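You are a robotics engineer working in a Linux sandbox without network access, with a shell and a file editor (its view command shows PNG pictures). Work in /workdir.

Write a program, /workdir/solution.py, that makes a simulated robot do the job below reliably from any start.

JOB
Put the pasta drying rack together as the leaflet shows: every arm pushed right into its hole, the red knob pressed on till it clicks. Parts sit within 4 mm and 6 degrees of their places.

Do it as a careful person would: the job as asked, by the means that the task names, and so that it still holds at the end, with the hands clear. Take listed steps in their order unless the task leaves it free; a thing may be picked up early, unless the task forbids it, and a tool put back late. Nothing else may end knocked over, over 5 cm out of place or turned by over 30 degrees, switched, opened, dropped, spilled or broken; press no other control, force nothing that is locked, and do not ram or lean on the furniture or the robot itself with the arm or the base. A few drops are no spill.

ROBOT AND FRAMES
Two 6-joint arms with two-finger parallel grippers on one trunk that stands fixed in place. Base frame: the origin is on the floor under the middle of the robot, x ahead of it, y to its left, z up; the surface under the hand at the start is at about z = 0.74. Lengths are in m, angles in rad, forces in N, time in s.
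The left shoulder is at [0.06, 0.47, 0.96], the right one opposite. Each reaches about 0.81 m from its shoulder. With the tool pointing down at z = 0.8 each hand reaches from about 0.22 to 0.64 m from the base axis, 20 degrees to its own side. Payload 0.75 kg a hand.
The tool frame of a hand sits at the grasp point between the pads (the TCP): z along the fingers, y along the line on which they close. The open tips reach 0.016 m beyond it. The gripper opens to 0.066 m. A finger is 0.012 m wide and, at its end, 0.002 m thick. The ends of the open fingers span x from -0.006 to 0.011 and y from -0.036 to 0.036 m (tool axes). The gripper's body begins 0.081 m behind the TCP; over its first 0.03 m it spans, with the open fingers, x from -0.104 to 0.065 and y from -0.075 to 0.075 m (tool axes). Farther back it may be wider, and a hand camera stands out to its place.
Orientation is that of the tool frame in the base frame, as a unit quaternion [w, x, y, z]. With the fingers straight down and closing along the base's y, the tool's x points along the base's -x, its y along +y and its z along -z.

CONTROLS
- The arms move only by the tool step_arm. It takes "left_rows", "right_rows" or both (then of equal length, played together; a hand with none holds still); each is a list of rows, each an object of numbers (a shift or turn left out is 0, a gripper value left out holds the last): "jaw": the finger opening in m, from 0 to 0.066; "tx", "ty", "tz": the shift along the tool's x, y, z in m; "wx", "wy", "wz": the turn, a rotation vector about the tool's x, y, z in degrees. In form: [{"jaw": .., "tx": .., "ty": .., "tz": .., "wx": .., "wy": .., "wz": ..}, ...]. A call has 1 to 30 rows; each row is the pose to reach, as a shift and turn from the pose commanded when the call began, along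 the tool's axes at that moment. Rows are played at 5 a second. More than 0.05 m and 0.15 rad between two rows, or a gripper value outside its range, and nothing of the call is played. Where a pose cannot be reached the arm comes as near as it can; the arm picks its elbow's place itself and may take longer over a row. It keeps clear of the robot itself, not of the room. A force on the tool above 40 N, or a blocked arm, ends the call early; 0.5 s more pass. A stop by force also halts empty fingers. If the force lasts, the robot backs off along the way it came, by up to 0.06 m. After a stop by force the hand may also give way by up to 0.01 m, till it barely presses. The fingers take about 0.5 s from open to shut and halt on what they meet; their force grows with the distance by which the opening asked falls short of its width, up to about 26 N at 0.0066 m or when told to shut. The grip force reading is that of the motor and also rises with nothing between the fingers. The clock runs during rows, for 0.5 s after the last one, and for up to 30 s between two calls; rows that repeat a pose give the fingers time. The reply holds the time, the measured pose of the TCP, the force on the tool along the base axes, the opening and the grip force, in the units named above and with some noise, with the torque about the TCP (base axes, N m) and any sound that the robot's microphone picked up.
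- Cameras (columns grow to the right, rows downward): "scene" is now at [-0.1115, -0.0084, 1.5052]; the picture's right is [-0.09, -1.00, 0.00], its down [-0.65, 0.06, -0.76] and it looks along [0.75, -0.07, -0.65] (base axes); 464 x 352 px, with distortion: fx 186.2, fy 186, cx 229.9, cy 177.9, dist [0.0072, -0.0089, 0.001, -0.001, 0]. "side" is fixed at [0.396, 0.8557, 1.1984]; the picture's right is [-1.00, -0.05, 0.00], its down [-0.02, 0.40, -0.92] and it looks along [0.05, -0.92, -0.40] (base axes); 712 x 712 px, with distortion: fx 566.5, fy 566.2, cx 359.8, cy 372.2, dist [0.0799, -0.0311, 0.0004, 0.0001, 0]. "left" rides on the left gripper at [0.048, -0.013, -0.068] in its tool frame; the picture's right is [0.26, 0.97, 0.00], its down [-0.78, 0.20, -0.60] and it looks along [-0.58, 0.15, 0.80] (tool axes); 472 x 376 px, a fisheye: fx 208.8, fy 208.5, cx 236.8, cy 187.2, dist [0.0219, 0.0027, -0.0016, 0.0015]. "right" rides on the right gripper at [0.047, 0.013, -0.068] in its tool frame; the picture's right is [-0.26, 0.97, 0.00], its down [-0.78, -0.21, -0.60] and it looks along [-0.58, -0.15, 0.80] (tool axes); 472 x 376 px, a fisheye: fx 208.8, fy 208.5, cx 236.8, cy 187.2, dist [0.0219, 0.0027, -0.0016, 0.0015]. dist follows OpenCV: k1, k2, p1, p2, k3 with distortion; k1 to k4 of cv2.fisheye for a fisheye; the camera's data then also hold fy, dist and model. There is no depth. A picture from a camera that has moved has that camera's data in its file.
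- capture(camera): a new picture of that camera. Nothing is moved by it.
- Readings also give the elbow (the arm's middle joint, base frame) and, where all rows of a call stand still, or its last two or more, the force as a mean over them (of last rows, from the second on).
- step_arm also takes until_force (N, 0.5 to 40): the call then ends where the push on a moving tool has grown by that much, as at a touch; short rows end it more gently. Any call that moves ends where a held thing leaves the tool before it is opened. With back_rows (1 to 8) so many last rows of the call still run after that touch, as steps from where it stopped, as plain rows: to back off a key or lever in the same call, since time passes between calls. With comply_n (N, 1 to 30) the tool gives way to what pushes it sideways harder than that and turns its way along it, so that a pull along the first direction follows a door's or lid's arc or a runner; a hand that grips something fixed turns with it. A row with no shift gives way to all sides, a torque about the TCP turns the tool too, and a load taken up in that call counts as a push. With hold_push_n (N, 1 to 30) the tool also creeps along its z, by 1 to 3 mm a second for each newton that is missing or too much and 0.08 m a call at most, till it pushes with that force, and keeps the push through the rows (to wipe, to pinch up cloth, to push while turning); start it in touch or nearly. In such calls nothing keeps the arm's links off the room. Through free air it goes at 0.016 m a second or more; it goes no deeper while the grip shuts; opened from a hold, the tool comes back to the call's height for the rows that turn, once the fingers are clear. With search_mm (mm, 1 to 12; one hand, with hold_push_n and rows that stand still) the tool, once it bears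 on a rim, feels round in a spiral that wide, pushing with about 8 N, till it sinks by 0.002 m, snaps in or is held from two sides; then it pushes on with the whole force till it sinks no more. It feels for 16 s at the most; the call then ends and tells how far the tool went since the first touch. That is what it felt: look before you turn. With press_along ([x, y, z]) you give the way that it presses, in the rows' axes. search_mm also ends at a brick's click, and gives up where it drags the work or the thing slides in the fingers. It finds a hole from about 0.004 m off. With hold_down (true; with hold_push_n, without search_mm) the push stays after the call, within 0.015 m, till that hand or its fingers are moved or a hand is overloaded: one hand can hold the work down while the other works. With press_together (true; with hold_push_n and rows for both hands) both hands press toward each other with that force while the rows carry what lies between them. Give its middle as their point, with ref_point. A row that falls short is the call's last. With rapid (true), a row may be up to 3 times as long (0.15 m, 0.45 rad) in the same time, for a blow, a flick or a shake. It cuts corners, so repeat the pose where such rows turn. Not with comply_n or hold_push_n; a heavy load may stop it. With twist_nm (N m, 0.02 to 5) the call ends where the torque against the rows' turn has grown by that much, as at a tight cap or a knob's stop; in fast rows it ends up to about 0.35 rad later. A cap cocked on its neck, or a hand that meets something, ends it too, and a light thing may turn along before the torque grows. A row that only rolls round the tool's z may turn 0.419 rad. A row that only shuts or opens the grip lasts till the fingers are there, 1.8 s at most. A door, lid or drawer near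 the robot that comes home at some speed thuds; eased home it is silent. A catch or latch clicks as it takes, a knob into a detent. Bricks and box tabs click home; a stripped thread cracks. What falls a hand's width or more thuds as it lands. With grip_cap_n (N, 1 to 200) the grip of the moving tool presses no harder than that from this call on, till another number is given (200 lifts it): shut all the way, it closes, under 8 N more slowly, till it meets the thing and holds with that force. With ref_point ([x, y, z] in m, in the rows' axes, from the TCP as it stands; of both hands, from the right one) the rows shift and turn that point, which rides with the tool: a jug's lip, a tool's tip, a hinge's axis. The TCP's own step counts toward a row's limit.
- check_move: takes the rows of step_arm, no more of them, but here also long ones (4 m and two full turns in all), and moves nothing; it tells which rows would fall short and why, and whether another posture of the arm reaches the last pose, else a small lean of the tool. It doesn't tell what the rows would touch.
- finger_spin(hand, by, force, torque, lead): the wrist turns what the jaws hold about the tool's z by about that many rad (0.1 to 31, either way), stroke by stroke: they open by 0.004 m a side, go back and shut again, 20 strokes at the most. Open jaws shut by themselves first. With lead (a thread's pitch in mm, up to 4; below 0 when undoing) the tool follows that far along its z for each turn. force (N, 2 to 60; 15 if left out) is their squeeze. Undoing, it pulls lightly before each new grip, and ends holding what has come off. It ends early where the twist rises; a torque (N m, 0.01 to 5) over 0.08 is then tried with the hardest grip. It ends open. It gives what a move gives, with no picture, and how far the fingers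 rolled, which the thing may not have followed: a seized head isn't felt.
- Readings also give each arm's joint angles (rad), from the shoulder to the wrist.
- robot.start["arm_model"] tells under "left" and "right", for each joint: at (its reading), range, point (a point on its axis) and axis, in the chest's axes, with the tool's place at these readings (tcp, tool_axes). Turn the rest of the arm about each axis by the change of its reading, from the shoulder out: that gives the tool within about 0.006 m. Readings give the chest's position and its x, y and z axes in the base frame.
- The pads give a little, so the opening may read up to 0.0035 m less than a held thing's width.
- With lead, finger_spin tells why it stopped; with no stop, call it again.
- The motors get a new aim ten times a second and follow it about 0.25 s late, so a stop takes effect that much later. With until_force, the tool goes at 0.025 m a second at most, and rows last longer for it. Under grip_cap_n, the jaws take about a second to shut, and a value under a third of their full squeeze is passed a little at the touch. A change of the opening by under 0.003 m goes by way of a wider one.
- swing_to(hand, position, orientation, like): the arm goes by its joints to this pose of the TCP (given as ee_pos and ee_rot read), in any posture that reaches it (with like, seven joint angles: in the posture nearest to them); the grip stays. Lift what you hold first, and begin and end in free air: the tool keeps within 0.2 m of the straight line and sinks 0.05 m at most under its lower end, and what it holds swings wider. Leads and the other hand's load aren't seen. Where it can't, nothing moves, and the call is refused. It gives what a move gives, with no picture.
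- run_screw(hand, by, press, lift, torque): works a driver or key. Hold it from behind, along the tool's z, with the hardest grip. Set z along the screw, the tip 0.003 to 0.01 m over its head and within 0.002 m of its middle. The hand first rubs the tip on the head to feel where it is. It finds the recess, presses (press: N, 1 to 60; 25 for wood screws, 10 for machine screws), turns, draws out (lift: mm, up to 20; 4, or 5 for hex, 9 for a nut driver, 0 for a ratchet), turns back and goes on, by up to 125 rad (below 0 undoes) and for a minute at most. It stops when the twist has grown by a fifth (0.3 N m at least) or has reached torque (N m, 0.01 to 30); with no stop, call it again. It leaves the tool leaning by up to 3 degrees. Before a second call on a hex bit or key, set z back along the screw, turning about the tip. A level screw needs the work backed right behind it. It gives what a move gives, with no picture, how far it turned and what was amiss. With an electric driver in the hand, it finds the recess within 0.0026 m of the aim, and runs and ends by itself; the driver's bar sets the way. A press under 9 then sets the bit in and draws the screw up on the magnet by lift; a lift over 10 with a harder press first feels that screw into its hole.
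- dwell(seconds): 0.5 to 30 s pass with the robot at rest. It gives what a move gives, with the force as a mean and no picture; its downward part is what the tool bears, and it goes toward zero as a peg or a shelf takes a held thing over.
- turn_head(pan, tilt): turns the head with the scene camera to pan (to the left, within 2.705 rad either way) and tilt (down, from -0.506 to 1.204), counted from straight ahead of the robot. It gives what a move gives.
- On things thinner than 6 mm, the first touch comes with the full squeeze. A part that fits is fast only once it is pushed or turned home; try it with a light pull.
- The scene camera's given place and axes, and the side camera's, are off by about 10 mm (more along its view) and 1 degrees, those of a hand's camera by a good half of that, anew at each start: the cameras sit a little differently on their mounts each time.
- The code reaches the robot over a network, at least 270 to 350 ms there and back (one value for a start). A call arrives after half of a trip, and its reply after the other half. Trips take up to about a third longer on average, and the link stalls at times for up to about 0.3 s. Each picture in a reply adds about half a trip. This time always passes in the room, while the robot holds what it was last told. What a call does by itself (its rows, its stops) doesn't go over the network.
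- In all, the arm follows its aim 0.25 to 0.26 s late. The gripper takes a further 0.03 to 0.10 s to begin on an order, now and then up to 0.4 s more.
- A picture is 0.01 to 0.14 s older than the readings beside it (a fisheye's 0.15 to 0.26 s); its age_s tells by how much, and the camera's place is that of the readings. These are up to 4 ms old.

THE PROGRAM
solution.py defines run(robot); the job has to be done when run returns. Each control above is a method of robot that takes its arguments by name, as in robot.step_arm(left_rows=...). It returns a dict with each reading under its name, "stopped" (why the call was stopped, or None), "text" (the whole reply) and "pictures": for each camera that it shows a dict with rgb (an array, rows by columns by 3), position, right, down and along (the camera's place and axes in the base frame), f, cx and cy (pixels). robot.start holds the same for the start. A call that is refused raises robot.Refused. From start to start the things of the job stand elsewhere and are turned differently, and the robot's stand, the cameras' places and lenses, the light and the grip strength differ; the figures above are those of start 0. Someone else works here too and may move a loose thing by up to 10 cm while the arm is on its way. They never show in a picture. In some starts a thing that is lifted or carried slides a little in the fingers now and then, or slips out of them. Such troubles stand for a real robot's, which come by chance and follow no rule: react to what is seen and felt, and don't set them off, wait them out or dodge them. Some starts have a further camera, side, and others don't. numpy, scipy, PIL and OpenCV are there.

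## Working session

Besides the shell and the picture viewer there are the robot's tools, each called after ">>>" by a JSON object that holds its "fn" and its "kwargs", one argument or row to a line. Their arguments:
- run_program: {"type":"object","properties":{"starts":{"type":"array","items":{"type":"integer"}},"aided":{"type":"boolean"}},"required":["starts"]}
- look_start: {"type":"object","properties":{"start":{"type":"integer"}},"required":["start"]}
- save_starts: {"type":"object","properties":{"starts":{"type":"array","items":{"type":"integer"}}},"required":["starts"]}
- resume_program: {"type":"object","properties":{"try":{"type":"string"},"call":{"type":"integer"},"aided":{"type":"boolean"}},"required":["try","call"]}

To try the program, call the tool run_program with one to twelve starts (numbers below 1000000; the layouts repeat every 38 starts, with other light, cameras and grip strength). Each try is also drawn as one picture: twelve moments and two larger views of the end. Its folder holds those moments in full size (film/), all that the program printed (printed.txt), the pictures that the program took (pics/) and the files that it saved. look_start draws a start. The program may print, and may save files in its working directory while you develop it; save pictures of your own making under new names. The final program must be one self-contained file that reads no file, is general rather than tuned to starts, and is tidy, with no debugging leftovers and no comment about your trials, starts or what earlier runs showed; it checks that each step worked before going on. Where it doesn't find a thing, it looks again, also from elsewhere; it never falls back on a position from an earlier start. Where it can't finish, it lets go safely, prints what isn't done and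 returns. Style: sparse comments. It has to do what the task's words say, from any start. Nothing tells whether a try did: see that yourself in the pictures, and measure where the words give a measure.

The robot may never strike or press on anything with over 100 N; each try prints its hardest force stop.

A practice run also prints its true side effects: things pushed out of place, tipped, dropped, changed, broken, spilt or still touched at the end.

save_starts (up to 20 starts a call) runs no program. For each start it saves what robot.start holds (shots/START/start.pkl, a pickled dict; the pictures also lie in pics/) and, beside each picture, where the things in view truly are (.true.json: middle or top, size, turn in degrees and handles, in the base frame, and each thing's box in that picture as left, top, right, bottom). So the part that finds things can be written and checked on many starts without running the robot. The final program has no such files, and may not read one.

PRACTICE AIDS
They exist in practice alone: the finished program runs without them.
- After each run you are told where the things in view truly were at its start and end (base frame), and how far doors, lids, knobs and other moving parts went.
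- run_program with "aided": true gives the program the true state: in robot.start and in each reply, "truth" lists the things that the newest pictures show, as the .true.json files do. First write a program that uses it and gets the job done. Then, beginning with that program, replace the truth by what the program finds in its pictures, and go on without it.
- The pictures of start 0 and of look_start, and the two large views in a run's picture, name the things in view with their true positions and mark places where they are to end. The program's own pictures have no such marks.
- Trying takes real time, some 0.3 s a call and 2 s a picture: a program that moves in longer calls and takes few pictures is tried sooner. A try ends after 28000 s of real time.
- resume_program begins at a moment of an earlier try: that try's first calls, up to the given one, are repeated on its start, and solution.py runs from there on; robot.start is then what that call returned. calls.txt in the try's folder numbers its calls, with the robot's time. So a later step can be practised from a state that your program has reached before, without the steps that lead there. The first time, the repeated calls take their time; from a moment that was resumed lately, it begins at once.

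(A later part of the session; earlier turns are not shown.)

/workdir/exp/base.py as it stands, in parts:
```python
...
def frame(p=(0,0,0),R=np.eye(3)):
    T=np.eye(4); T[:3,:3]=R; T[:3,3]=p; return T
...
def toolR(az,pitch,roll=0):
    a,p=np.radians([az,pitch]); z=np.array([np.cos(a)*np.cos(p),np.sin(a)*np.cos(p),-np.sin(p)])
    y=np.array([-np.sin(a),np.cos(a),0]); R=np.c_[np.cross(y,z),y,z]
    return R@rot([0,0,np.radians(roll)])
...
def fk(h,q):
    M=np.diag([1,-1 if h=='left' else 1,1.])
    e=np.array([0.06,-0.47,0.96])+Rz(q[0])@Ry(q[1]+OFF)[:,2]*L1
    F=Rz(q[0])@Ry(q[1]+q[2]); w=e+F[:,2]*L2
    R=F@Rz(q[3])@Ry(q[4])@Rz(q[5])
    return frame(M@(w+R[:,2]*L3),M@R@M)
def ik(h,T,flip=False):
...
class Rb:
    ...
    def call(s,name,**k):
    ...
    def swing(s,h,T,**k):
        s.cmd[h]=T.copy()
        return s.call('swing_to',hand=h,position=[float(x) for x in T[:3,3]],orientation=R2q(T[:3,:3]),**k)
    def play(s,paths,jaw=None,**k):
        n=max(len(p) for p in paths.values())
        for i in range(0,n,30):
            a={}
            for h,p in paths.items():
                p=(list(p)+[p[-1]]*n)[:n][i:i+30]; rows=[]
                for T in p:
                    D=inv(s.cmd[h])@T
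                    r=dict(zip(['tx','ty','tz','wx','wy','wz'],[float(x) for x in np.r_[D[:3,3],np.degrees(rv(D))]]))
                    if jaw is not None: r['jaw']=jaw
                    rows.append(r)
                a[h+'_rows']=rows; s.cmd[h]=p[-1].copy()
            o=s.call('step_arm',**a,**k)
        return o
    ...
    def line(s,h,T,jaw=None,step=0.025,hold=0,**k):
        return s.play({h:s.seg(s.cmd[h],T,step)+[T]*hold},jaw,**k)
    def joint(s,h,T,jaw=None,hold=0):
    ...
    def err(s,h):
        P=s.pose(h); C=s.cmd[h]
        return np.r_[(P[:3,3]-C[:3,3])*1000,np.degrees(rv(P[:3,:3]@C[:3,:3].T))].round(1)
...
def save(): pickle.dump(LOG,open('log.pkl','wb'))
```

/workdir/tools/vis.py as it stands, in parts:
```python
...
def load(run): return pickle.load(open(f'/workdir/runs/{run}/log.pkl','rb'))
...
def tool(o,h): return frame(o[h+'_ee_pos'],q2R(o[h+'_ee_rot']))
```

View /workdir/tmp/a.png

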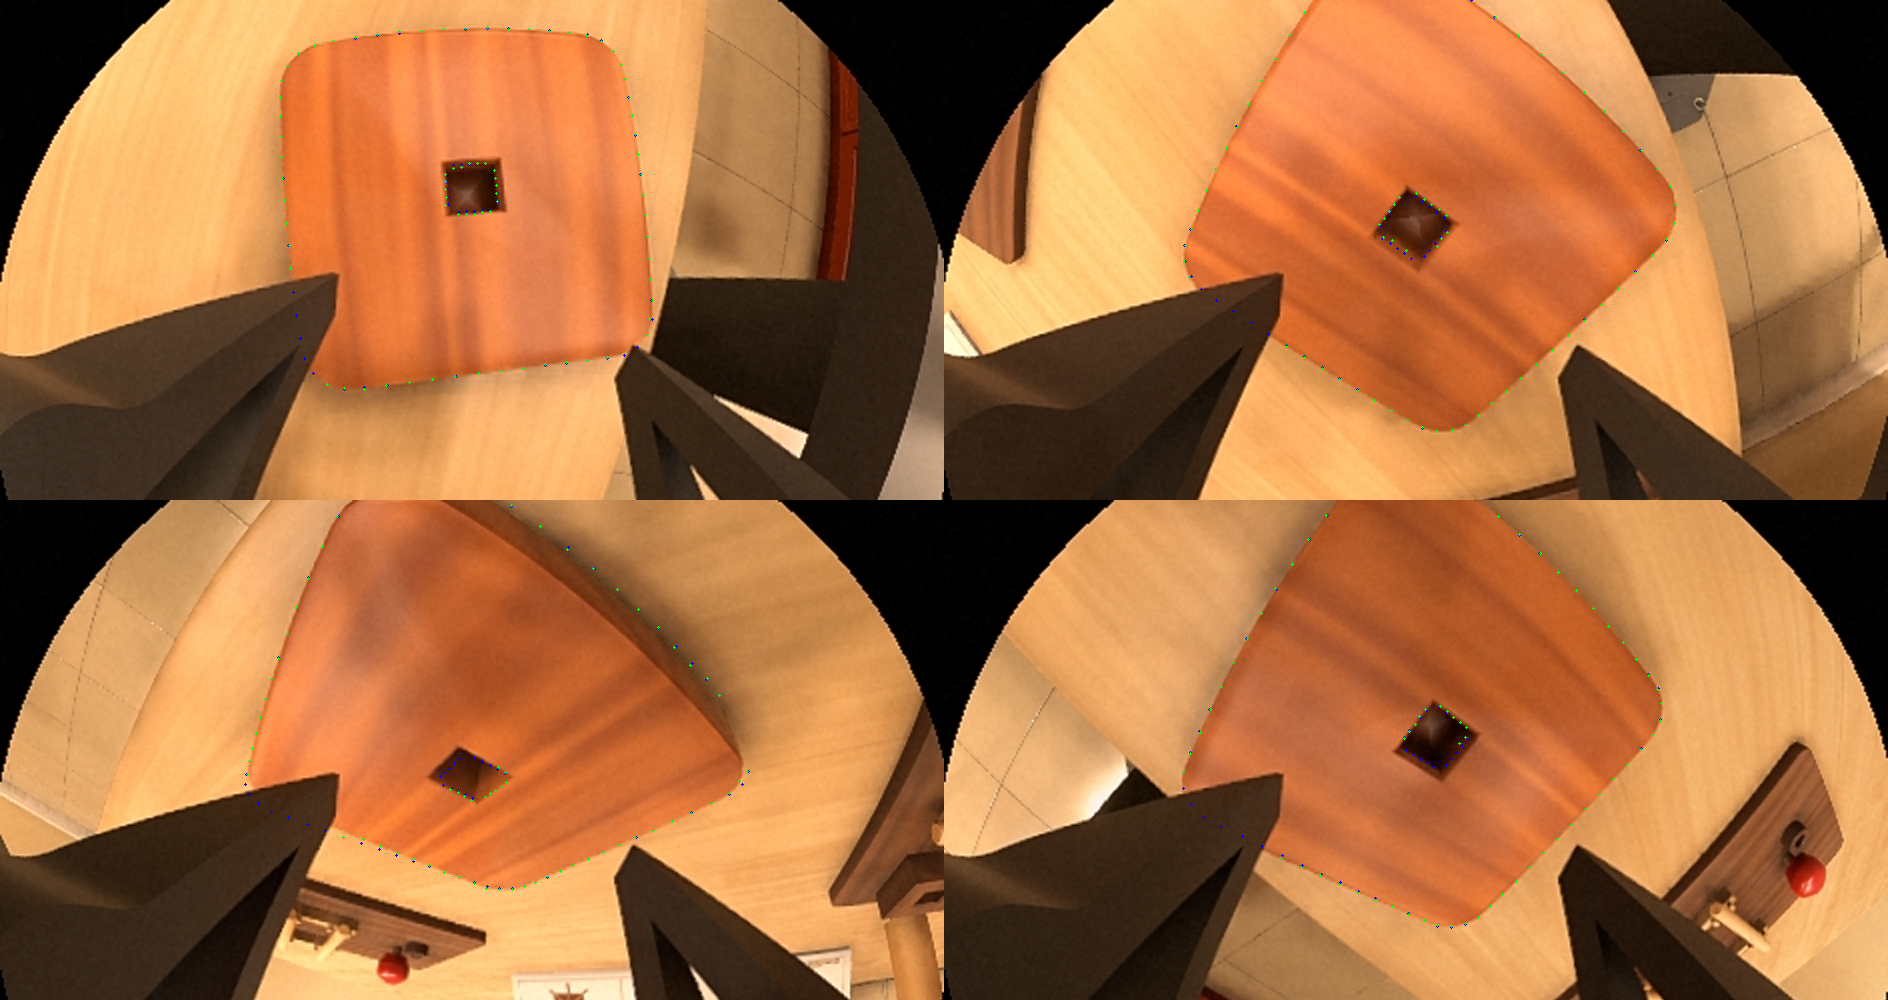

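```bash
cd /workdir; cat > exp/e3.py <<'E'
def run(robot):
    b=Rb(robot); rng=np.random.default_rng(1)
    H=('left','right')
    sg={'left':-1,'right':1}
    for h in H: b.swing(h,frame([0.33,-0.3*sg[h],1.08],toolR(10*sg[h],80)))
    for q in ([0.3,0.0,1.5,0.3,1.2,1.0],[0.3,0.55,0.9,0.5,0.9,2.0],[0.2,-0.5,1.9,0.2,1.2,0.0],[0.2,0.8,0.3,-0.3,0.9,0.0]):
        q=np.array(q)
        for h in H: b.joint(h,fk(h,q))
        s=np.array([1,1,-1,1,1,1.])
        cur=q.copy()
        for d,n in [(0.05,2),(0.005,1),(0.005,1),(0.02,2),(-0.05,2),(-0.005,1),(-0.005,1),(-0.02,2),(0,0),(0.06,1),(-0.06,6),(0.06,12)]:
            if n==0: b.call('dwell',seconds=5)
            else:
                b.play({h:[fk(h,cur+s*d*i/n) for i in range(1,n+1)]+[fk(h,cur+s*d)] for h in H}); cur=cur+s*d
            print(d,n,*[((b.q(h)-cur)*1000).round(0) for h in H])
    save()
E
cat exp/base.py exp/e3.py > solution.py
```

```text
(no output)
```

>>> {"fn": "run_program", "kwargs": {
  "starts": [0,2]
}}

```text
start 0: the program ran to its end; ended at 138 s after 60 calls; force stops 0; side effects: none; picture: runs/006_start0/film.png
truly, at the start (base frame, m): rack foot middle [0.412, 0.001, 0.753], turned 110.0 degrees; rack post middle [0.695, 0.236, 0.862], turned -60.0 degrees; drying arm middle [0.393, 0.295, 0.77], turned -99.0 degrees; drying arm middle [0.424, -0.346, 0.77], turned -64.0 degrees; drying arm middle [0.441, 0.288, 0.77], turned -99.0 degrees; drying arm middle [0.467, -0.325, 0.77], turned -64.0 degrees; drying arm middle [0.488, 0.28, 0.77], turned -99.0 degrees; drying arm middle [0.51, -0.304, 0.77], turned -64.0 degrees; drying arm middle [0.535, 0.273, 0.77], turned -99.0 degrees; drying arm middle [0.553, -0.283, 0.77], turned -64.0 degrees; top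 knob middle [0.615, -0.248, 0.773], turned 112.0 degrees; drying board middle [0.518, 0.276, 0.756], turned -99.0 degrees; drying board middle [0.535, -0.291, 0.754], turned -64.0 degrees
truly, at the end (base frame, m): rack foot middle [0.412, 0.001, 0.753], turned 110.0 degrees; rack post middle [0.695, 0.236, 0.862], turned -60.0 degrees; drying arm middle [0.393, 0.295, 0.77], turned -99.0 degrees; drying arm middle [0.424, -0.346, 0.77], turned -64.0 degrees; drying arm middle [0.441, 0.288, 0.77], turned -99.0 degrees; drying arm middle [0.467, -0.325, 0.77], turned -64.0 degrees; drying arm middle [0.488, 0.28, 0.77], turned -99.0 degrees; drying arm middle [0.51, -0.304, 0.77], turned -64.0 degrees; drying arm middle [0.535, 0.273, 0.77], turned -99.0 degrees; drying arm middle [0.553, -0.283, 0.77], turned -64.0 degrees; top knob middle [0.615, -0.248, 0.773], turned 112.0 degrees
. -4.] [-4. 41. -3.  1.  7.  0.]
-0.005 1 [ 1. 36. 12.  2.  2.  0.] [ 1. 36. 12.  4. -3.  1.]
-0.005 1 [ 3. 39.  8.  4.  3. -1.] [ 1. 39.  7.  4.  2. -4.]
-0.02 2 [ 2. 35.  9.  1.  4.  2.] [ 0. 40. -3.  1.  8.  2.]
0 0 [ 2. 31. 11.  1.  2.  2.] [ 0. 36. -1.  1.  8.  2.]
REFUSED step_arm row 1 steps farther than a row can; nothing moved
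0.06 1 [-58. -29.  71. -59. -58. -58.] [-60. -24.  59. -59. -52. -58.]
-0.06 6 [-61. -25.  60. -57. -59. -56.] [-59. -23.  55. -50. -54. -56.]
0.06 12 [-62. -51.  76. -66. -65. -60.] [-62. -46.  73. -61. -63. -62.]
0.05 2 [-35. -68.  98. -89. -96. -13.] [ -30.  -68.   94.  -96. -102.   -1.]
0.005 1 [-32. -68.  96. -94. -98.  -6.] [-25. -65.  91. -94. -94.  -3.]
0.005 1 [-26. -68.  97. -99. -99.   1.] [-26. -63.  90. -99. -96.  -2.]
0.02 2 [ -22.  -67.   95. -104.  -98.    2.] [-25. -65.  91. -97. -90.   0.]
-0.05 2 [-33. -57.  83. -83. -92.  -6.] [-29. -55.  71. -92. -82.   1.]
-0.005 1 [-31. -57.  80. -84. -87.  -6.] [-24. -54.  71. -91. -84.   5.]
-0.005 1 [-28. -58.  77. -91. -86.   3.] [-30. -52.  71. -86. -82.  -6.]
-0.02 2 [-29. -60.  79. -85. -92.   2.] [-32. -59.  74. -85. -83.  -3.]
0 0 [-29. -60.  83. -85. -92.   2.] [-32. -59.  76. -85. -85.  -3.]
0.06 1 [ -24.  -73.   99. -103.  -98.    1.] [-24. -70.  90. -96. -89.  -1.]
-0.06 6 [-34. -55.  72. -81. -83.  -5.] [-29. -64.  81. -87. -92.   2.]
0.06 12 [-26. -73.  97. -99. -96.  -1.] [-24. -68.  96. -96. -96.  -1.]
0.05 2 [ -55. -148.  249. -101. -165.   16.] [ -53. -143.  219.  -96. -156.   16.]
0.005 1 [ -58. -153.  254. -101. -170.   22.] [ -58. -145.  244.  -97. -164.   20.]
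0.005 1 [ -59. -151.  257.  -95. -169.   19.] [ -58. -139.  231.  -95. -157.   17.]
0.02 2 [ -57. -157.  274.  -99. -177.   23.] [ -57. -147.  244.  -94. -165.    9.]
-0.05 2 [ -57. -104.  187.  -83. -132.   14.] [ -55.  -93.  180.  -86. -131.   14.]
-0.005 1 [ -56. -101.  186.  -81. -134.   13.] [ -52.  -92.  189.  -88. -138.   17.]
-0.005 1 [ -54.  -96.  177.  -81. -126.   10.] [ -49.  -97.  195.  -97. -136.   24.]
-0.02 2 [ -55.  -84.  164.  -86. -122.   17.] [ -53.  -93.  183.  -91. -130.   24.]
0 0 [ -55.  -88.  166.  -87. -123.   17.] [ -53.  -97.  185.  -91. -130.   24.]
REFUSED step_arm row 1 steps farther than a row can; nothing moved
0.06 1 [-115. -148.  226. -147. -183.  -43.] [-113. -157.  245. -151. -190.  -36.]
-0.06 6 [-109. -107.  126. -129. -137.  -54.] [-107. -105.  128. -131. -139.  -51.]
0.06 12 [-117. -169.  226. -151. -187.  -41.] [-115. -181.  254. -163. -197.  -34.]

start 2: the program ran to its end; ended at 141 s after 60 calls; force stops 0; side effects: none; picture: runs/006_start2/film.png
truly, at the start (base frame, m): rack foot middle [0.388, 0.034, 0.753], turned -103.0 degrees; rack post middle [0.661, 0.045, 0.862], turned 81.0 degrees; drying arm middle [0.315, 0.308, 0.77], turned -86.0 degrees; drying arm middle [0.343, -0.256, 0.77], turned -87.0 degrees; drying arm middle [0.363, 0.312, 0.77], turned -86.0 degrees; drying arm middle [0.391, -0.254, 0.77], turned -87.0 degrees; drying arm middle [0.411, 0.315, 0.77], turned -86.0 degrees; drying arm middle [0.439, -0.251, 0.77], turned -87.0 degrees; drying arm middle [0.459, 0.319, 0.77], turned -86.0 degrees; drying arm middle [0.487, -0.249, 0.77], turned -87.0 degrees; top knob middle [0.658, -0.237, 0.761], turned 89.0 degrees; drying board middle [0.441, 0.318, 0.756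], turned -86.0 degrees; drying board middle [0.467, -0.25, 0.754], turned -87.0 degrees
truly, at the end (base frame, m): rack foot middle [0.388, 0.034, 0.753], turned -103.0 degrees; rack post middle [0.661, 0.045, 0.862], turned 81.0 degrees; drying arm middle [0.315, 0.308, 0.77], turned -86.0 degrees; drying arm middle [0.343, -0.256, 0.77], turned -87.0 degrees; drying arm middle [0.363, 0.312, 0.77], turned -86.0 degrees; drying arm middle [0.391, -0.254, 0.77], turned -87.0 degrees; drying arm middle [0.411, 0.315, 0.77], turned -86.0 degrees; drying arm middle [0.439, -0.251, 0.77], turned -87.0 degrees; drying arm middle [0.459, 0.319, 0.77], turned -86.0 degrees; drying arm middle [0.487, -0.249, 0.77], turned -87.0 degrees; top knob middle [0.658, -0.237, 0.761], turned 89.0 degrees
 4.  5.]
-0.005 1 [ 3. 41.  1.  0.  4.  1.] [ 3. 36. 10.  4. -2. -4.]
-0.005 1 [ 5. 39.  3. -3.  2.  5.] [ 5. 36. 12.  4. -4. -1.]
-0.02 2 [ 2. 42. -1.  1.  8.  5.] [ 2. 40.  6. -1.  4.  0.]
0 0 [ 2. 38.  1.  1.  6.  5.] [ 2. 36.  6. -1.  4.  0.]
REFUSED step_arm row 1 steps farther than a row can; nothing moved
0.06 1 [-58. -22.  61. -59. -54. -55.] [-58. -24.  66. -61. -56. -60.]
-0.06 6 [-56. -18.  44. -60. -52. -47.] [-57. -19.  55. -50. -57. -61.]
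0.06 12 [-62. -48.  71. -71. -59. -58.] [-63. -48.  68. -70. -54. -60.]
0.05 2 [-34. -72.  96. -93. -95.  -5.] [ -27.  -70.   93. -102.  -95.   -3.]
0.005 1 [-28. -70.  96. -98. -94.  -4.] [ -26.  -72.   98. -100.  -96.    3.]
0.005 1 [ -23.  -71.   96. -103.  -96.    5.] [ -28.  -68.   94. -101.  -94.   -4.]
0.02 2 [-23. -70.  96. -97. -93.  -1.] [ -22.  -67.   93. -102.  -91.    2.]
-0.05 2 [-26. -59.  78. -89. -89.   7.] [-26. -57.  78. -89. -89.  -6.]
-0.005 1 [-26. -57.  78. -92. -87.   3.] [-30. -56.  80. -87. -91.  -2.]
-0.005 1 [-30. -58.  77. -87. -86.  -4.] [-30. -58.  80. -89. -89.   1.]
-0.02 2 [-29. -60.  79. -88. -90.   0.] [-32. -57.  76. -83. -85.  -3.]
0 0 [-29. -62.  81. -88. -92.   0.] [-32. -59.  77. -83. -86.  -3.]
0.06 1 [-26. -70.  94. -98. -94.  -1.] [ -28.  -70.   96. -101.  -96.    5.]
-0.06 6 [-29. -59.  76. -87. -88.   0.] [-31. -60.  81. -85. -92.  -2.]
0.06 12 [ -23.  -68.   92. -101.  -94.    3.] [-26. -68.  90. -99. -92.  -1.]
0.05 2 [ -53. -143.  235. -101. -156.   20.] [ -55. -138.  228.  -96. -154.   16.]
0.005 1 [ -58. -145.  242.  -94. -161.   18.] [ -58. -136.  224.  -99. -152.   22.]
0.005 1 [ -59. -141.  236.  -95. -159.   12.] [ -59. -130.  212.  -90. -143.   10.]
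0.02 2 [ -57. -149.  253.  -94. -168.   14.] [ -57. -147.  249.  -99. -165.   14.]
-0.05 2 [ -57.  -99.  201.  -90. -143.   17.] [ -54. -100.  194.  -93. -134.   22.]
-0.005 1 [ -52.  -95.  198.  -86. -140.   17.] [ -52. -102.  201.  -90. -140.   19.]
-0.005 1 [ -52.  -97.  195.  -88. -138.   15.] [ -51.  -99.  196.  -90. -138.   22.]
-0.02 2 [ -52.  -88.  180.  -86. -127.   21.] [ -52.  -93.  185.  -91. -132.   26.]
0 0 [ -53.  -91.  178.  -87. -127.   21.] [ -53.  -98.  183.  -91. -132.   23.]
REFUSED step_arm row 1 steps farther than a row can; nothing moved
0.06 1 [-113. -151.  238. -147. -187.  -39.] [-113. -158.  243. -151. -192.  -37.]
-0.06 6 [-109. -116.  147. -133. -148.  -47.] [-109. -116.  154. -138. -153.  -44.]
0.06 12 [-117. -174.  233. -156. -189.  -43.] [-115. -171.  224. -154. -180.  -41.]
```

```bash
cd /workdir; paste <(head -21 runs/006_start0/printed.txt) <(head -21 runs/006_start2/printed.txt | cut -d[ -f2-)
```

```text
0.05 2 [-4.  6.  9. -6.  3. -5.] [ 1.  4. 20. -4. -9. -5.]	-1.  8. 13. -6.  3. -5.] [-1.  9.  7. -8.  5.  1.]
0.005 1 [-2.  3. 11. -6.  0. -1.] [-1.  4. 19. -1. -5.  1.]	-2.  6. 16. -6. -2. -3.] [-2.  6. 11. -8.  2.  3.]
0.005 1 [ 0.  3. 12. -6.  2.  3.] [ 1.  3. 17. -6. -2. -1.]	-2.  3. 19. -4. -3. -4.] [-2.  3. 16. -6. -3. -1.]
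0.02 2 [ 0.  6. 15. -8. -4. -1.] [ 2.  4. 18. -5. -2.  0.]	-1.  9.  9. -8.  3.  0.] [-3.  6. 13. -6.  1. -5.]
-0.05 2 [ 7. 31.  1.  2.  0.  5.] [ 5. 26.  8.  0.  0.  0.]	 2. 29. -4.  0.  9.  1.] [ 2. 26.  1.  3.  4.  0.]
-0.005 1 [ 7. 34. -4.  0.  5.  6.] [ 7. 24.  7.  0.  2.  5.]	 0. 29. -4.  0.  9.  1.] [ 3. 31. -2.  0.  9.  0.]
-0.005 1 [ 8. 34. -9. -1.  9.  8.] [ 5. 25.  4.  1.  7.  3.]	 1. 29. -2.  3. 10. -1.] [ 3. 25.  4.  1.  2.  5.]
-0.02 2 [ 5. 31. -3.  2.  6.  7.] [ 4. 24.  4.  0.  6.  5.]	 2. 28. -3.  4.  8.  2.] [ 2. 28. -1.  4. 10.  0.]
0 0 [ 4. 30. -1.  2.  6.  7.] [ 4. 23.  8.  0.  4.  5.]	 2. 26.  1.  4.  6.  2.] [ 2. 26.  1.  2. 10.  0.]
0.06 1 [ 8.  3. 19. -9. -5. 10.] [  1.   3.  28.   0. -14.  -6.]	 1.  5. 16. -4. -3. -6.] [ 0.  3. 19. -7. -2.  1.]
-0.06 6 [ 2. 28. -3.  2.  6.  4.] [ 2. 31. -4.  4.  8.  0.]	 4. 30. -4. -2. 10.  5.] [ 4. 26.  3.  2.  4.  2.]
0.06 12 [-2.  5. 14. -4. -3. -6.] [-2.  8. 16.  0. -3. -4.]	-2.  5. 16. -9. -3. -1.] [-4.  3. 17. -6. -5. -2.]
0.05 2 [ 3.  9. 14. -5. -6. -6.] [ 3.  6. 24. -5. -9. -3.]	  3.  11.   7. -12.   1.   6.] [  1.   6.  21.   2.  -2. -10.]
0.005 1 [-2.  9. 15. -7. -6. -2.] [-2.  8. 19. -2. -2. -8.]	-2. 16.  0. -7.  8.  1.] [-4.  2. 22. -2. -4. -4.]
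0.005 1 [ 0.  8. 15. -8. -4. -4.] [ 0.  4. 24. -7. -7. -1.]	 0. 11.  5. -7.  2. -1.] [-2.  8. 15. -7. -4. -1.]
0.02 2 [-1.  2. 25. -2. -6. -8.] [ 2.  2. 30. -1. -6. -7.]	  2.  11.  13. -11.   1.   2.] [-1.  7. 18. -2. -6. -3.]
-0.05 2 [-2. 31. 17.  2.  0. -4.] [-4. 41. -3.  1.  7.  0.]	-2. 43. -1.  6.  7. -4.] [ 2. 40.  4. -6.  4.  5.]
-0.005 1 [ 1. 36. 12.  2.  2.  0.] [ 1. 36. 12.  4. -3.  1.]	 3. 41.  1.  0.  4.  1.] [ 3. 36. 10.  4. -2. -4.]
-0.005 1 [ 3. 39.  8.  4.  3. -1.] [ 1. 39.  7.  4.  2. -4.]	 5. 39.  3. -3.  2.  5.] [ 5. 36. 12.  4. -4. -1.]
-0.02 2 [ 2. 35.  9.  1.  4.  2.] [ 0. 40. -3.  1.  8.  2.]	 2. 42. -1.  1.  8.  5.] [ 2. 40.  6. -1.  4.  0.]
0 0 [ 2. 31. 11.  1.  2.  2.] [ 0. 36. -1.  1.  8.  2.]	 2. 38.  1.  1.  6.  5.] [ 2. 36.  6. -1.  4.  0.]
```

```bash
cd /workdir; sed -i "s/a\[h+'_rows'\]=rows; s.cmd\[h\]=p\[-1\].copy()/a[h+'_rows']=rows; old[h]=s.cmd[h]; s.cmd[h]=p[-1].copy()/; s/^            a={}$/            a={}; old={}/; s/^            o=s.call('step_arm',\*\*a,\*\*k)$/            o=s.call('step_arm',**a,**k)\n            if o is None: s.cmd.update(old); return None/" exp/base.py
cat > exp/e4.py <<'E'
def run(robot):
    b=Rb(robot); h='left'
    q=np.array([0.3,0.55,0.9,0.5,0.9,2.0])
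    b.swing(h,frame([0.33,0.3,1.08],toolR(-10,80))); b.joint(h,fk(h,q))
    def pr(t): print(t,b.err(h),((b.q(h)-ik(h,b.cmd[h]))*1000).round(0),np.array(b.last[h+'_wrist_force']))
    for i in range(6): b.play({h:[b.cmd[h]]}); pr('zero')
    for i in range(3): b.call('dwell',seconds=1); pr('dwell')
    for i in range(3): b.play({h:[b.cmd[h]]*5}); pr('zero5')
    for st,n in ((0.0002,8),(0.001,12),(0.003,10),(-0.003,14),(-0.0005,8)):
        for i in range(n):
            T=b.cmd[h].copy(); T[0,3]-=st; b.play({h:[T]}); pr(f'x{st}')
    save()
E
cat exp/base.py exp/e4.py > solution.py
```

```text
(no output)
```

>>> {"fn": "run_program", "kwargs": {
  "starts": [0],
  "aided": true
}}

```text
start 0: the program ran to its end; ended at 77 s after 66 calls; force stops 0; side effects: none; picture: runs/007_start0/film.png
truly, at the start (base frame, m): rack foot middle [0.412, 0.001, 0.753], turned 110.0 degrees; rack post middle [0.695, 0.236, 0.862], turned -60.0 degrees; drying arm middle [0.393, 0.295, 0.77], turned -99.0 degrees; drying arm middle [0.424, -0.346, 0.77], turned -64.0 degrees; drying arm middle [0.441, 0.288, 0.77], turned -99.0 degrees; drying arm middle [0.467, -0.325, 0.77], turned -64.0 degrees; drying arm middle [0.488, 0.28, 0.77], turned -99.0 degrees; drying arm middle [0.51, -0.304, 0.77], turned -64.0 degrees; drying arm middle [0.535, 0.273, 0.77], turned -99.0 degrees; drying arm middle [0.553, -0.283, 0.77], turned -64.0 degrees; top knob middle [0.615, -0.248, 0.773], turned 112.0 degrees; drying board middle [0.518, 0.276, 0.756], turned -99.0 degrees; drying board middle [0.535, -0.291, 0.754], turned -64.0 degrees
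truly, at the end (base frame, m): rack foot middle [0.412, 0.001, 0.753], turned 110.0 degrees; rack post middle [0.695, 0.236, 0.862], turned -60.0 degrees; drying arm middle [0.393, 0.295, 0.77], turned -99.0 degrees; drying arm middle [0.424, -0.346, 0.77], turned -64.0 degrees; drying arm middle [0.441, 0.288, 0.77], turned -99.0 degrees; drying arm middle [0.467, -0.325, 0.77], turned -64.0 degrees; drying arm middle [0.488, 0.28, 0.77], turned -99.0 degrees; drying arm middle [0.51, -0.304, 0.77], turned -64.0 degrees; drying arm middle [0.535, 0.273, 0.77], turned -99.0 degrees; drying arm middle [0.553, -0.283, 0.77], turned -64.0 degrees; top knob middle [0.615, -0.248, 0.773], turned 112.0 degrees; drying board middle [0.518, 0.276, 0.756], turned -99.0 degrees; drying board middle [0.535, -0.291, 0.754], turned -64.0 degrees; pasta rack leaflet middle [0.899, -0.005, 0.873], turned -97.0 degrees
 1.    2.3   0.1] [ 0. 37. -2. -8.  5.  5.] [20.7 -6.4  4. ]
x0.003 [  4.1  -0.3 -23.7   1.    2.3   0.1] [-1. 41. -5. -9.  7.  7.] [19.9 -5.8  3.6]
x0.003 [  4.9  -0.4 -23.8   1.    2.3   0.1] [-1. 42. -7. -9.  7.  8.] [20.3 -5.4  3.2]
x0.003 [  4.5  -0.1 -24.    1.    2.4   0.1] [-1. 41. -6. -8.  9.  7.] [19.8 -5.9  3.6]
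x0.003 [  4.   -0.2 -23.2   1.    2.3   0.1] [-1. 40. -5. -8.  6.  7.] [19.7 -5.5  3.9]
x0.003 [  4.2  -0.  -22.6   1.    2.3   0.1] [-2. 38. -6. -9.  8.  9.] [19.  -5.8  3.8]
x-0.003 [  1.   -0.4 -22.4   0.9   2.3   0.2] [ 2. 27. 13. -8.  1.  7.] [-1.8  0.2 -4.4]
x-0.003 [ -0.3  -1.6 -13.4   0.6   1.5  -0. ] [ 4. 16.  8. -6.  2.  5.] [-10.9   3.4  -5.7]
x-0.003 [ -1.9  -0.  -10.1   0.6   1.2   0.1] [ 3.  7. 14. -5.  0.  3.] [-15.2   4.1  -5.1]
x-0.003 [ -1.7  -1.3 -10.4   0.5   1.1  -0.1] [ 3.  7. 12. -3. -2.  0.] [-14.9   4.3  -6.2]
x-0.003 [-1.6 -0.4 -9.3  0.5  1.1 -0.1] [ 1.  6. 12. -2.  0.  0.] [-15.3   4.5  -5.6]
x-0.003 [-1.4 -1.2 -9.8  0.5  1.1 -0.1] [ 3.  8.  9. -4.  2.  1.] [-16.7   5.1  -5.4]
x-0.003 [-0.5 -0.8 -8.8  0.5  1.1 -0.1] [ 2. 12.  1. -5.  7.  3.] [-16.6   5.4  -5.7]
x-0.003 [ -2.1  -1.4 -10.    0.6   1.2  -0.1] [ 4.  6. 14. -3.  1.  0.] [-16.4   4.2  -5.9]
x-0.003 [-2.3 -0.8 -9.2  0.5  1.1 -0.1] [ 2.  4. 16. -2.  0.  1.] [-17.1   4.   -6.3]
x-0.003 [-2.6 -1.1 -9.3  0.5  1.1 -0.1] [ 4.  2. 18. -2. -1. -0.] [-16.2   6.2  -5.9]
x-0.003 [ -2.6  -0.6 -10.4   0.5   1.1  -0.2] [ 3.  2. 23.  0. -4. -4.] [-17.1   5.9  -5.9]
x-0.003 [ -1.3   0.2 -10.8   0.5   1.1  -0.1] [ 0.  5. 18.  0. -3. -4.] [-16.7   4.9  -5.3]
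x-0.003 [ -0.6  -0.2 -11.2   0.5   1.1  -0.1] [ 1. 10. 12.  0. -1. -3.] [-18.4   4.3  -7. ]
x-0.003 [ -0.6  -0.9 -10.4   0.5   1.1  -0.1] [ 1. 11.  9. -0.  2. -1.] [-18.3   5.4  -6.7]
x-0.0005 [ -1.   -0.8 -10.3   0.5   1.1  -0.1] [ 1.  8. 11.  0.  1. -1.] [-18.3   4.6  -5.6]
x-0.0005 [ -0.6  -0.7 -10.4   0.5   1.1  -0.2] [ 2. 10.  8. -1.  1. -1.] [-18.4   5.   -5.4]
x-0.0005 [ -0.3  -1.  -10.8   0.5   1.1  -0.1] [ 2. 12.  5. -1.  2.  0.] [-18.3   5.   -5.6]
x-0.0005 [ -0.7  -1.  -10.7   0.5   1.1  -0.2] [ 2. 10.  9. -1.  1. -1.] [-18.    4.9  -6.1]
x-0.0005 [ -1.1  -1.  -10.6   0.5   1.1  -0.2] [ 3.  8. 13. -0. -1. -1.] [-16.6   4.3  -6. ]
x-0.0005 [ -0.6  -1.2 -11.3   0.5   1.2  -0.1] [ 3. 10. 11. -2. -1.  0.] [-19.    5.4  -7. ]
x-0.0005 [ -1.   -1.2 -11.2   0.4   1.1  -0.1] [ 3.  8. 15. -1. -2. -1.] [-18.3   5.1  -5.5]
x-0.0005 [ -0.7  -1.4 -11.1   0.4   1.1  -0.1] [ 3. 10.  8. -2.  1.  1.] [-19.1   5.2  -6.4]
```

```bash
cd /workdir; head -45 runs/007_start0/printed.txt
```

```text
zero [ -1.5   1.1 -12.7   0.9   1.4  -0.1] [-0.  7. 16. -6.  6. -3.] [-17.6   4.2  -4.6]
zero [ -1.4   1.1 -12.6   1.    1.4  -0.2] [-0.  9. 16. -6.  6. -3.] [-15.9   4.7  -4.1]
zero [ -1.3   1.1 -12.5   1.    1.4  -0.2] [-0.  9. 15. -6.  6. -3.] [-14.8   4.3  -3.9]
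zero [ -1.2   1.1 -12.4   1.    1.4  -0.2] [-0.  9. 15. -6.  6. -3.] [-14.9   4.5  -3.8]
zero [ -1.1   1.  -12.3   1.    1.4  -0.2] [-0.  9. 15. -6.  6. -3.] [-13.7   3.6  -3.9]
zero [ -1.    1.1 -12.2   1.    1.4  -0.2] [-0.  9. 13. -6.  6. -3.] [-12.7   3.5  -3.8]
dwell [ -0.9   1.1 -12.2   0.9   1.3  -0.1] [-0.  9. 13. -6.  6. -3.] [-11.2   2.6  -2. ]
dwell [ -0.8   1.1 -12.1   0.9   1.3  -0.1] [-0. 10. 13. -6.  6. -3.] [-9.4  3.2 -1.8]
dwell [ -0.7   1.1 -12.2   0.9   1.3  -0.1] [-0. 10. 11. -4.  6. -3.] [-9.9  2.6 -1.9]
zero5 [ -0.6   1.1 -12.2   0.9   1.3  -0.1] [-0. 10. 11. -4.  6. -3.] [-9.   2.4 -1. ]
zero5 [ -0.5   1.  -12.3   0.9   1.3  -0.1] [-2. 10. 11. -4.  6. -3.] [-7.   1.4 -0.8]
zero5 [ -0.2   0.9 -12.3   0.9   1.3  -0.1] [-2. 12. 11. -4.  6. -3.] [-7.1  2.2 -0.6]
x0.0002 [ -0.    0.9 -12.4   0.8   1.4  -0.2] [-2. 13.  7. -4.  7. -2.] [-9.3  3.7 -2.1]
x0.0002 [  0.3   0.9 -12.4   0.8   1.4  -0.2] [-2. 14.  6. -4.  7. -1.] [-7.8  2.  -1.5]
x0.0002 [  0.5   0.8 -12.2   0.7   1.4   0. ] [-0. 15.  4. -4.  8.  5.] [-10.9   3.3  -2.4]
x0.0002 [  1.    1.2 -13.3   0.6   1.4   0.1] [-0. 16.  7. -5.  4.  3.] [ 4.7 -1.5  3.6]
x0.0002 [  1.2   1.1 -13.3   0.6   1.4   0.1] [-1. 17.  5. -5.  2.  3.] [-3.9  2.2 -1.1]
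x0.0002 [  1.5   0.5 -13.4   0.6   1.4   0.1] [-1. 18.  3. -5.  3.  4.] [ 9.9 -2.   4.5]
x0.0002 [  1.6   0.5 -13.6   0.6   1.4   0.1] [-1. 19.  4. -5.  3.  4.] [ 9.8 -2.8  3.6]
x0.0002 [  1.4  -0.2 -14.2   0.7   1.4   0. ] [ 1. 20.  3. -5.  2.  4.] [11.  -2.8  5.7]
x0.001 [  1.7   0.3 -18.6   0.7   1.9   0.1] [ 0. 24.  6. -6.  2.  6.] [14.9 -3.8  6.2]
x0.001 [  2.6   0.3 -20.4   0.8   2.    0.2] [-0. 29.  3. -7.  3.  5.] [17.1 -5.1  4.8]
x0.001 [  3.2   0.5 -23.9   0.9   2.3   0.2] [-1. 32.  5. -7.  1.  4.] [20.1 -5.5  4.4]
x0.001 [  3.7  -0.2 -24.7   0.9   2.3   0.2] [ 1. 36.  2. -7.  2.  5.] [22.4 -7.1  3.8]
x0.001 [  3.7   0.2 -25.9   0.9   2.5   0.2] [ 0. 38.  3. -8.  3.  7.] [23.8 -6.9  5.1]
x0.001 [  4.6   0.2 -25.7   1.    2.5   0.3] [-1. 42. -3. -7.  6.  8.] [19.3 -5.5  3.1]
x0.001 [  4.5   0.4 -25.4   0.9   2.5   0.2] [-1. 42. -4. -7.  7.  8.] [23.4 -7.8  4.2]
x0.001 [  4.2  -0.2 -25.4   1.    2.5   0.1] [-1. 40. -5. -8.  9.  9.] [23.2 -6.2  5. ]
x0.001 [  5.1  -0.3 -25.2   1.    2.5   0.1] [ -1.  45. -12.  -9.  10.  10.] [21.4 -6.2  4.5]
x0.001 [  5.2   0.2 -26.1   0.9   2.5   0.2] [-2. 44. -8. -8.  9. 10.] [22.6 -8.   4.1]
x0.001 [  4.8   0.3 -26.    0.9   2.5   0.2] [-3. 43. -6. -8.  8.  7.] [22.2 -7.1  5.1]
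x0.001 [  4.5   0.7 -25.3   0.9   2.5   0.2] [-3. 41. -5. -7.  7.  7.] [22.1 -6.2  4.5]
x0.003 [  3.8  -0.3 -25.9   1.    2.5   0.3] [-1. 39.  1. -8.  3.  6.] [21.6 -6.   4.6]
x0.003 [  3.3   0.4 -25.3   1.    2.3   0.1] [-1. 36.  6. -6.  2.  4.] [21.3 -7.1  3.4]
x0.003 [  3.1   0.5 -25.1   1.    2.3   0.1] [-2. 34.  7. -6.  4.  2.] [21.5 -5.5  3.1]
x0.003 [  3.5   0.7 -24.8   1.    2.5   0. ] [-2. 36.  3. -6.  5.  5.] [21.8 -5.6  3.4]
x0.003 [  3.6  -0.3 -23.8   1.    2.3   0.1] [ 0. 37. -2. -8.  5.  5.] [20.7 -6.4  4. ]
x0.003 [  4.1  -0.3 -23.7   1.    2.3   0.1] [-1. 41. -5. -9.  7.  7.] [19.9 -5.8  3.6]
x0.003 [  4.9  -0.4 -23.8   1.    2.3   0.1] [-1. 42. -7. -9.  7.  8.] [20.3 -5.4  3.2]
x0.003 [  4.5  -0.1 -24.    1.    2.4   0.1] [-1. 41. -6. -8.  9.  7.] [19.8 -5.9  3.6]
x0.003 [  4.   -0.2 -23.2   1.    2.3   0.1] [-1. 40. -5. -8.  6.  7.] [19.7 -5.5  3.9]
x0.003 [  4.2  -0.  -22.6   1.    2.3   0.1] [-2. 38. -6. -9.  8.  9.] [19.  -5.8  3.8]
x-0.003 [  1.   -0.4 -22.4   0.9   2.3   0.2] [ 2. 27. 13. -8.  1.  7.] [-1.8  0.2 -4.4]
x-0.003 [ -0.3  -1.6 -13.4   0.6   1.5  -0. ] [ 4. 16.  8. -6.  2.  5.] [-10.9   3.4  -5.7]
x-0.003 [ -1.9  -0.  -10.1   0.6   1.2   0.1] [ 3.  7. 14. -5.  0.  3.] [-15.2   4.1  -5.1]
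```

```bash
cd /workdir; cat > exp/e5.py <<'E'
def run(robot):
    b=Rb(robot); H=('left','right')
    q=np.array([0.3,0.15,1.4,0.5,0.9,2.0]); sg={'left':-1,'right':1}
    for h in H:
        b.swing(h,frame([0.33,-0.3*sg[h],1.08],toolR(10*sg[h],80))); b.joint(h,fk(h,q))
    S={'left':np.array([1,1,0,1,0,1.]),'right':np.array([0,0,1,0,1,0.])}
    cur=0
    for st,n in ((0.002,16),(-0.002,16),(0.002,16),(-0.0005,24),(0.005,8),(-0.005,8),(0.01,4),(-0.01,4),(0.02,2),(-0.02,2),(0.004,1),(-0.004,1),(0.008,1),(-0.008,1),(0.012,1),(-0.012,1)):
        for i in range(n):
            cur+=st; b.play({h:[fk(h,q+S[h]*cur)] for h in H})
    for i in range(4): b.call('dwell',seconds=5)
    for i in range(8):
        cur+=-0.002; b.play({h:[fk(h,q+S[h]*cur)] for h in H})
    save()
E
cat exp/base.py exp/e5.py > solution.py
cat > tmp/p5.py <<'E'
import sys; sys.path.insert(0,'tools')
from vis import *
import matplotlib; matplotlib.use('Agg'); import matplotlib.pyplot as plt
L=load(sys.argv[1])[5:]
f,a=plt.subplots(6,2,figsize=(18,11))
for j,h in enumerate(('left','right')):
    C=np.array([ik(h,c[h]) for n,k,o,c in L]); Q=np.array([ik(h,tool(o,h)) for n,k,o,c in L])
    for i in range(6):
        a[i,j].plot((C[:,i]-C[0,i])*1000,'.-'); a[i,j].plot((Q[:,i]-C[0,i])*1000,'.-'); a[i,j].plot((Q[:,i]-C[:,i])*1000,'-'); a[i,j].grid()
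plt.tight_layout(); plt.savefig('tmp/a.png',dpi=90)
E
python3 -c "import matplotlib; print(matplotlib.__version__)"; pip list 2>/dev/null | head -40
```

```text
Traceback (most recent call last):
  File "<string>", line 1, in <module>
    import matplotlib; print(matplotlib.__version__)
    ^^^^^^^^^^^^^^^^^
ModuleNotFoundError: No module named 'matplotlib'
```

>>> {"fn": "run_program", "kwargs": {
  "starts": [0],
  "aided": true
}}

```text
start 0: the program ran to its end; ended at 156 s after 122 calls; force stops 0; side effects: none; picture: runs/008_start0/film.png
truly, at the start (base frame, m): rack foot middle [0.412, 0.001, 0.753], turned 110.0 degrees; rack post middle [0.695, 0.236, 0.862], turned -60.0 degrees; drying arm middle [0.393, 0.295, 0.77], turned -99.0 degrees; drying arm middle [0.424, -0.346, 0.77], turned -64.0 degrees; drying arm middle [0.441, 0.288, 0.77], turned -99.0 degrees; drying arm middle [0.467, -0.325, 0.77], turned -64.0 degrees; drying arm middle [0.488, 0.28, 0.77], turned -99.0 degrees; drying arm middle [0.51, -0.304, 0.77], turned -64.0 degrees; drying arm middle [0.535, 0.273, 0.77], turned -99.0 degrees; drying arm middle [0.553, -0.283, 0.77], turned -64.0 degrees; top knob middle [0.615, -0.248, 0.773], turned 112.0 degrees; drying board middle [0.518, 0.276, 0.756], turned -99.0 degrees; drying board middle [0.535, -0.291, 0.754], turned -64.0 degrees
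truly, at the end (base frame, m): rack foot middle [0.412, 0.001, 0.753], turned 110.0 degrees; rack post middle [0.695, 0.236, 0.862], turned -60.0 degrees; drying arm middle [0.393, 0.295, 0.77], turned -99.0 degrees; drying arm middle [0.424, -0.346, 0.77], turned -64.0 degrees; drying arm middle [0.441, 0.288, 0.77], turned -99.0 degrees; drying arm middle [0.467, -0.325, 0.77], turned -64.0 degrees; drying arm middle [0.488, 0.28, 0.77], turned -99.0 degrees; drying arm middle [0.51, -0.304, 0.77], turned -64.0 degrees; drying arm middle [0.535, 0.273, 0.77], turned -99.0 degrees; drying arm middle [0.553, -0.283, 0.77], turned -64.0 degrees; top knob middle [0.615, -0.248, 0.773], turned 112.0 degrees; drying board middle [0.518, 0.276, 0.756], turned -99.0 degrees; drying board middle [0.535, -0.291, 0.754], turned -64.0 degrees
```

```bash
cd /workdir; cat >> tools/vis.py <<'E'
def plot(series,w=900,h=260,title=''):
    im=np.full((h,w,3),255,np.uint8); A=np.concatenate([np.ravel(s) for s in series]); lo,hi=np.nanmin(A),np.nanmax(A); hi+=1e-9
    Y=lambda y:int(h-10-(y-lo)/(hi-lo)*(h-20)); st=10**np.floor(np.log10(hi-lo)); st=st/2 if (hi-lo)/st<3 else st
    for g in np.arange(np.ceil(lo/st)*st,hi,st):
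        cv2.line(im,(0,Y(g)),(w,Y(g)),(220,220,220),1); cv2.putText(im,'%g'%round(g,6),(0,Y(g)),0,0.35,(0,0,0),1)
    for s,c in zip(series,[(255,0,0),(0,0,255),(0,150,0),(200,0,200),(0,150,200),(0,0,0)]):
        P=[(int(30+i*(w-40)/max(len(s)-1,1)),Y(y)) for i,y in enumerate(s)]
        cv2.polylines(im,[np.array(P)],False,c,1,cv2.LINE_AA)
        for p in P: cv2.circle(im,p,2,c,-1)
    cv2.putText(im,title,(40,12),0,0.45,(0,0,0),1); return im
E
cat > tmp/p5.py <<'E'
import sys; sys.path.insert(0,'tools')
from vis import *
L=load(sys.argv[1])[5:]; ims=[]
for h,i in (('left',0),('left',1),('right',2),('left',3),('right',4),('left',5),('right',1),('left',2)):
    C=np.array([ik(h,c[h]) for n,k,o,c in L]); Q=np.array([ik(h,tool(o,h)) for n,k,o,c in L])
    ims.append(plot([(C[:,i]-C[0,i])*1000,(Q[:,i]-C[0,i])*1000,(Q[:,i]-C[:,i])*1000],title=f'{h} {i}'))
cv2.imwrite('tmp/a.png',np.vstack([np.hstack(ims[i:i+2]) for i in range(0,8,2)]))
E
python3 tmp/p5.py 008_start0
```

```text
(no output)
```

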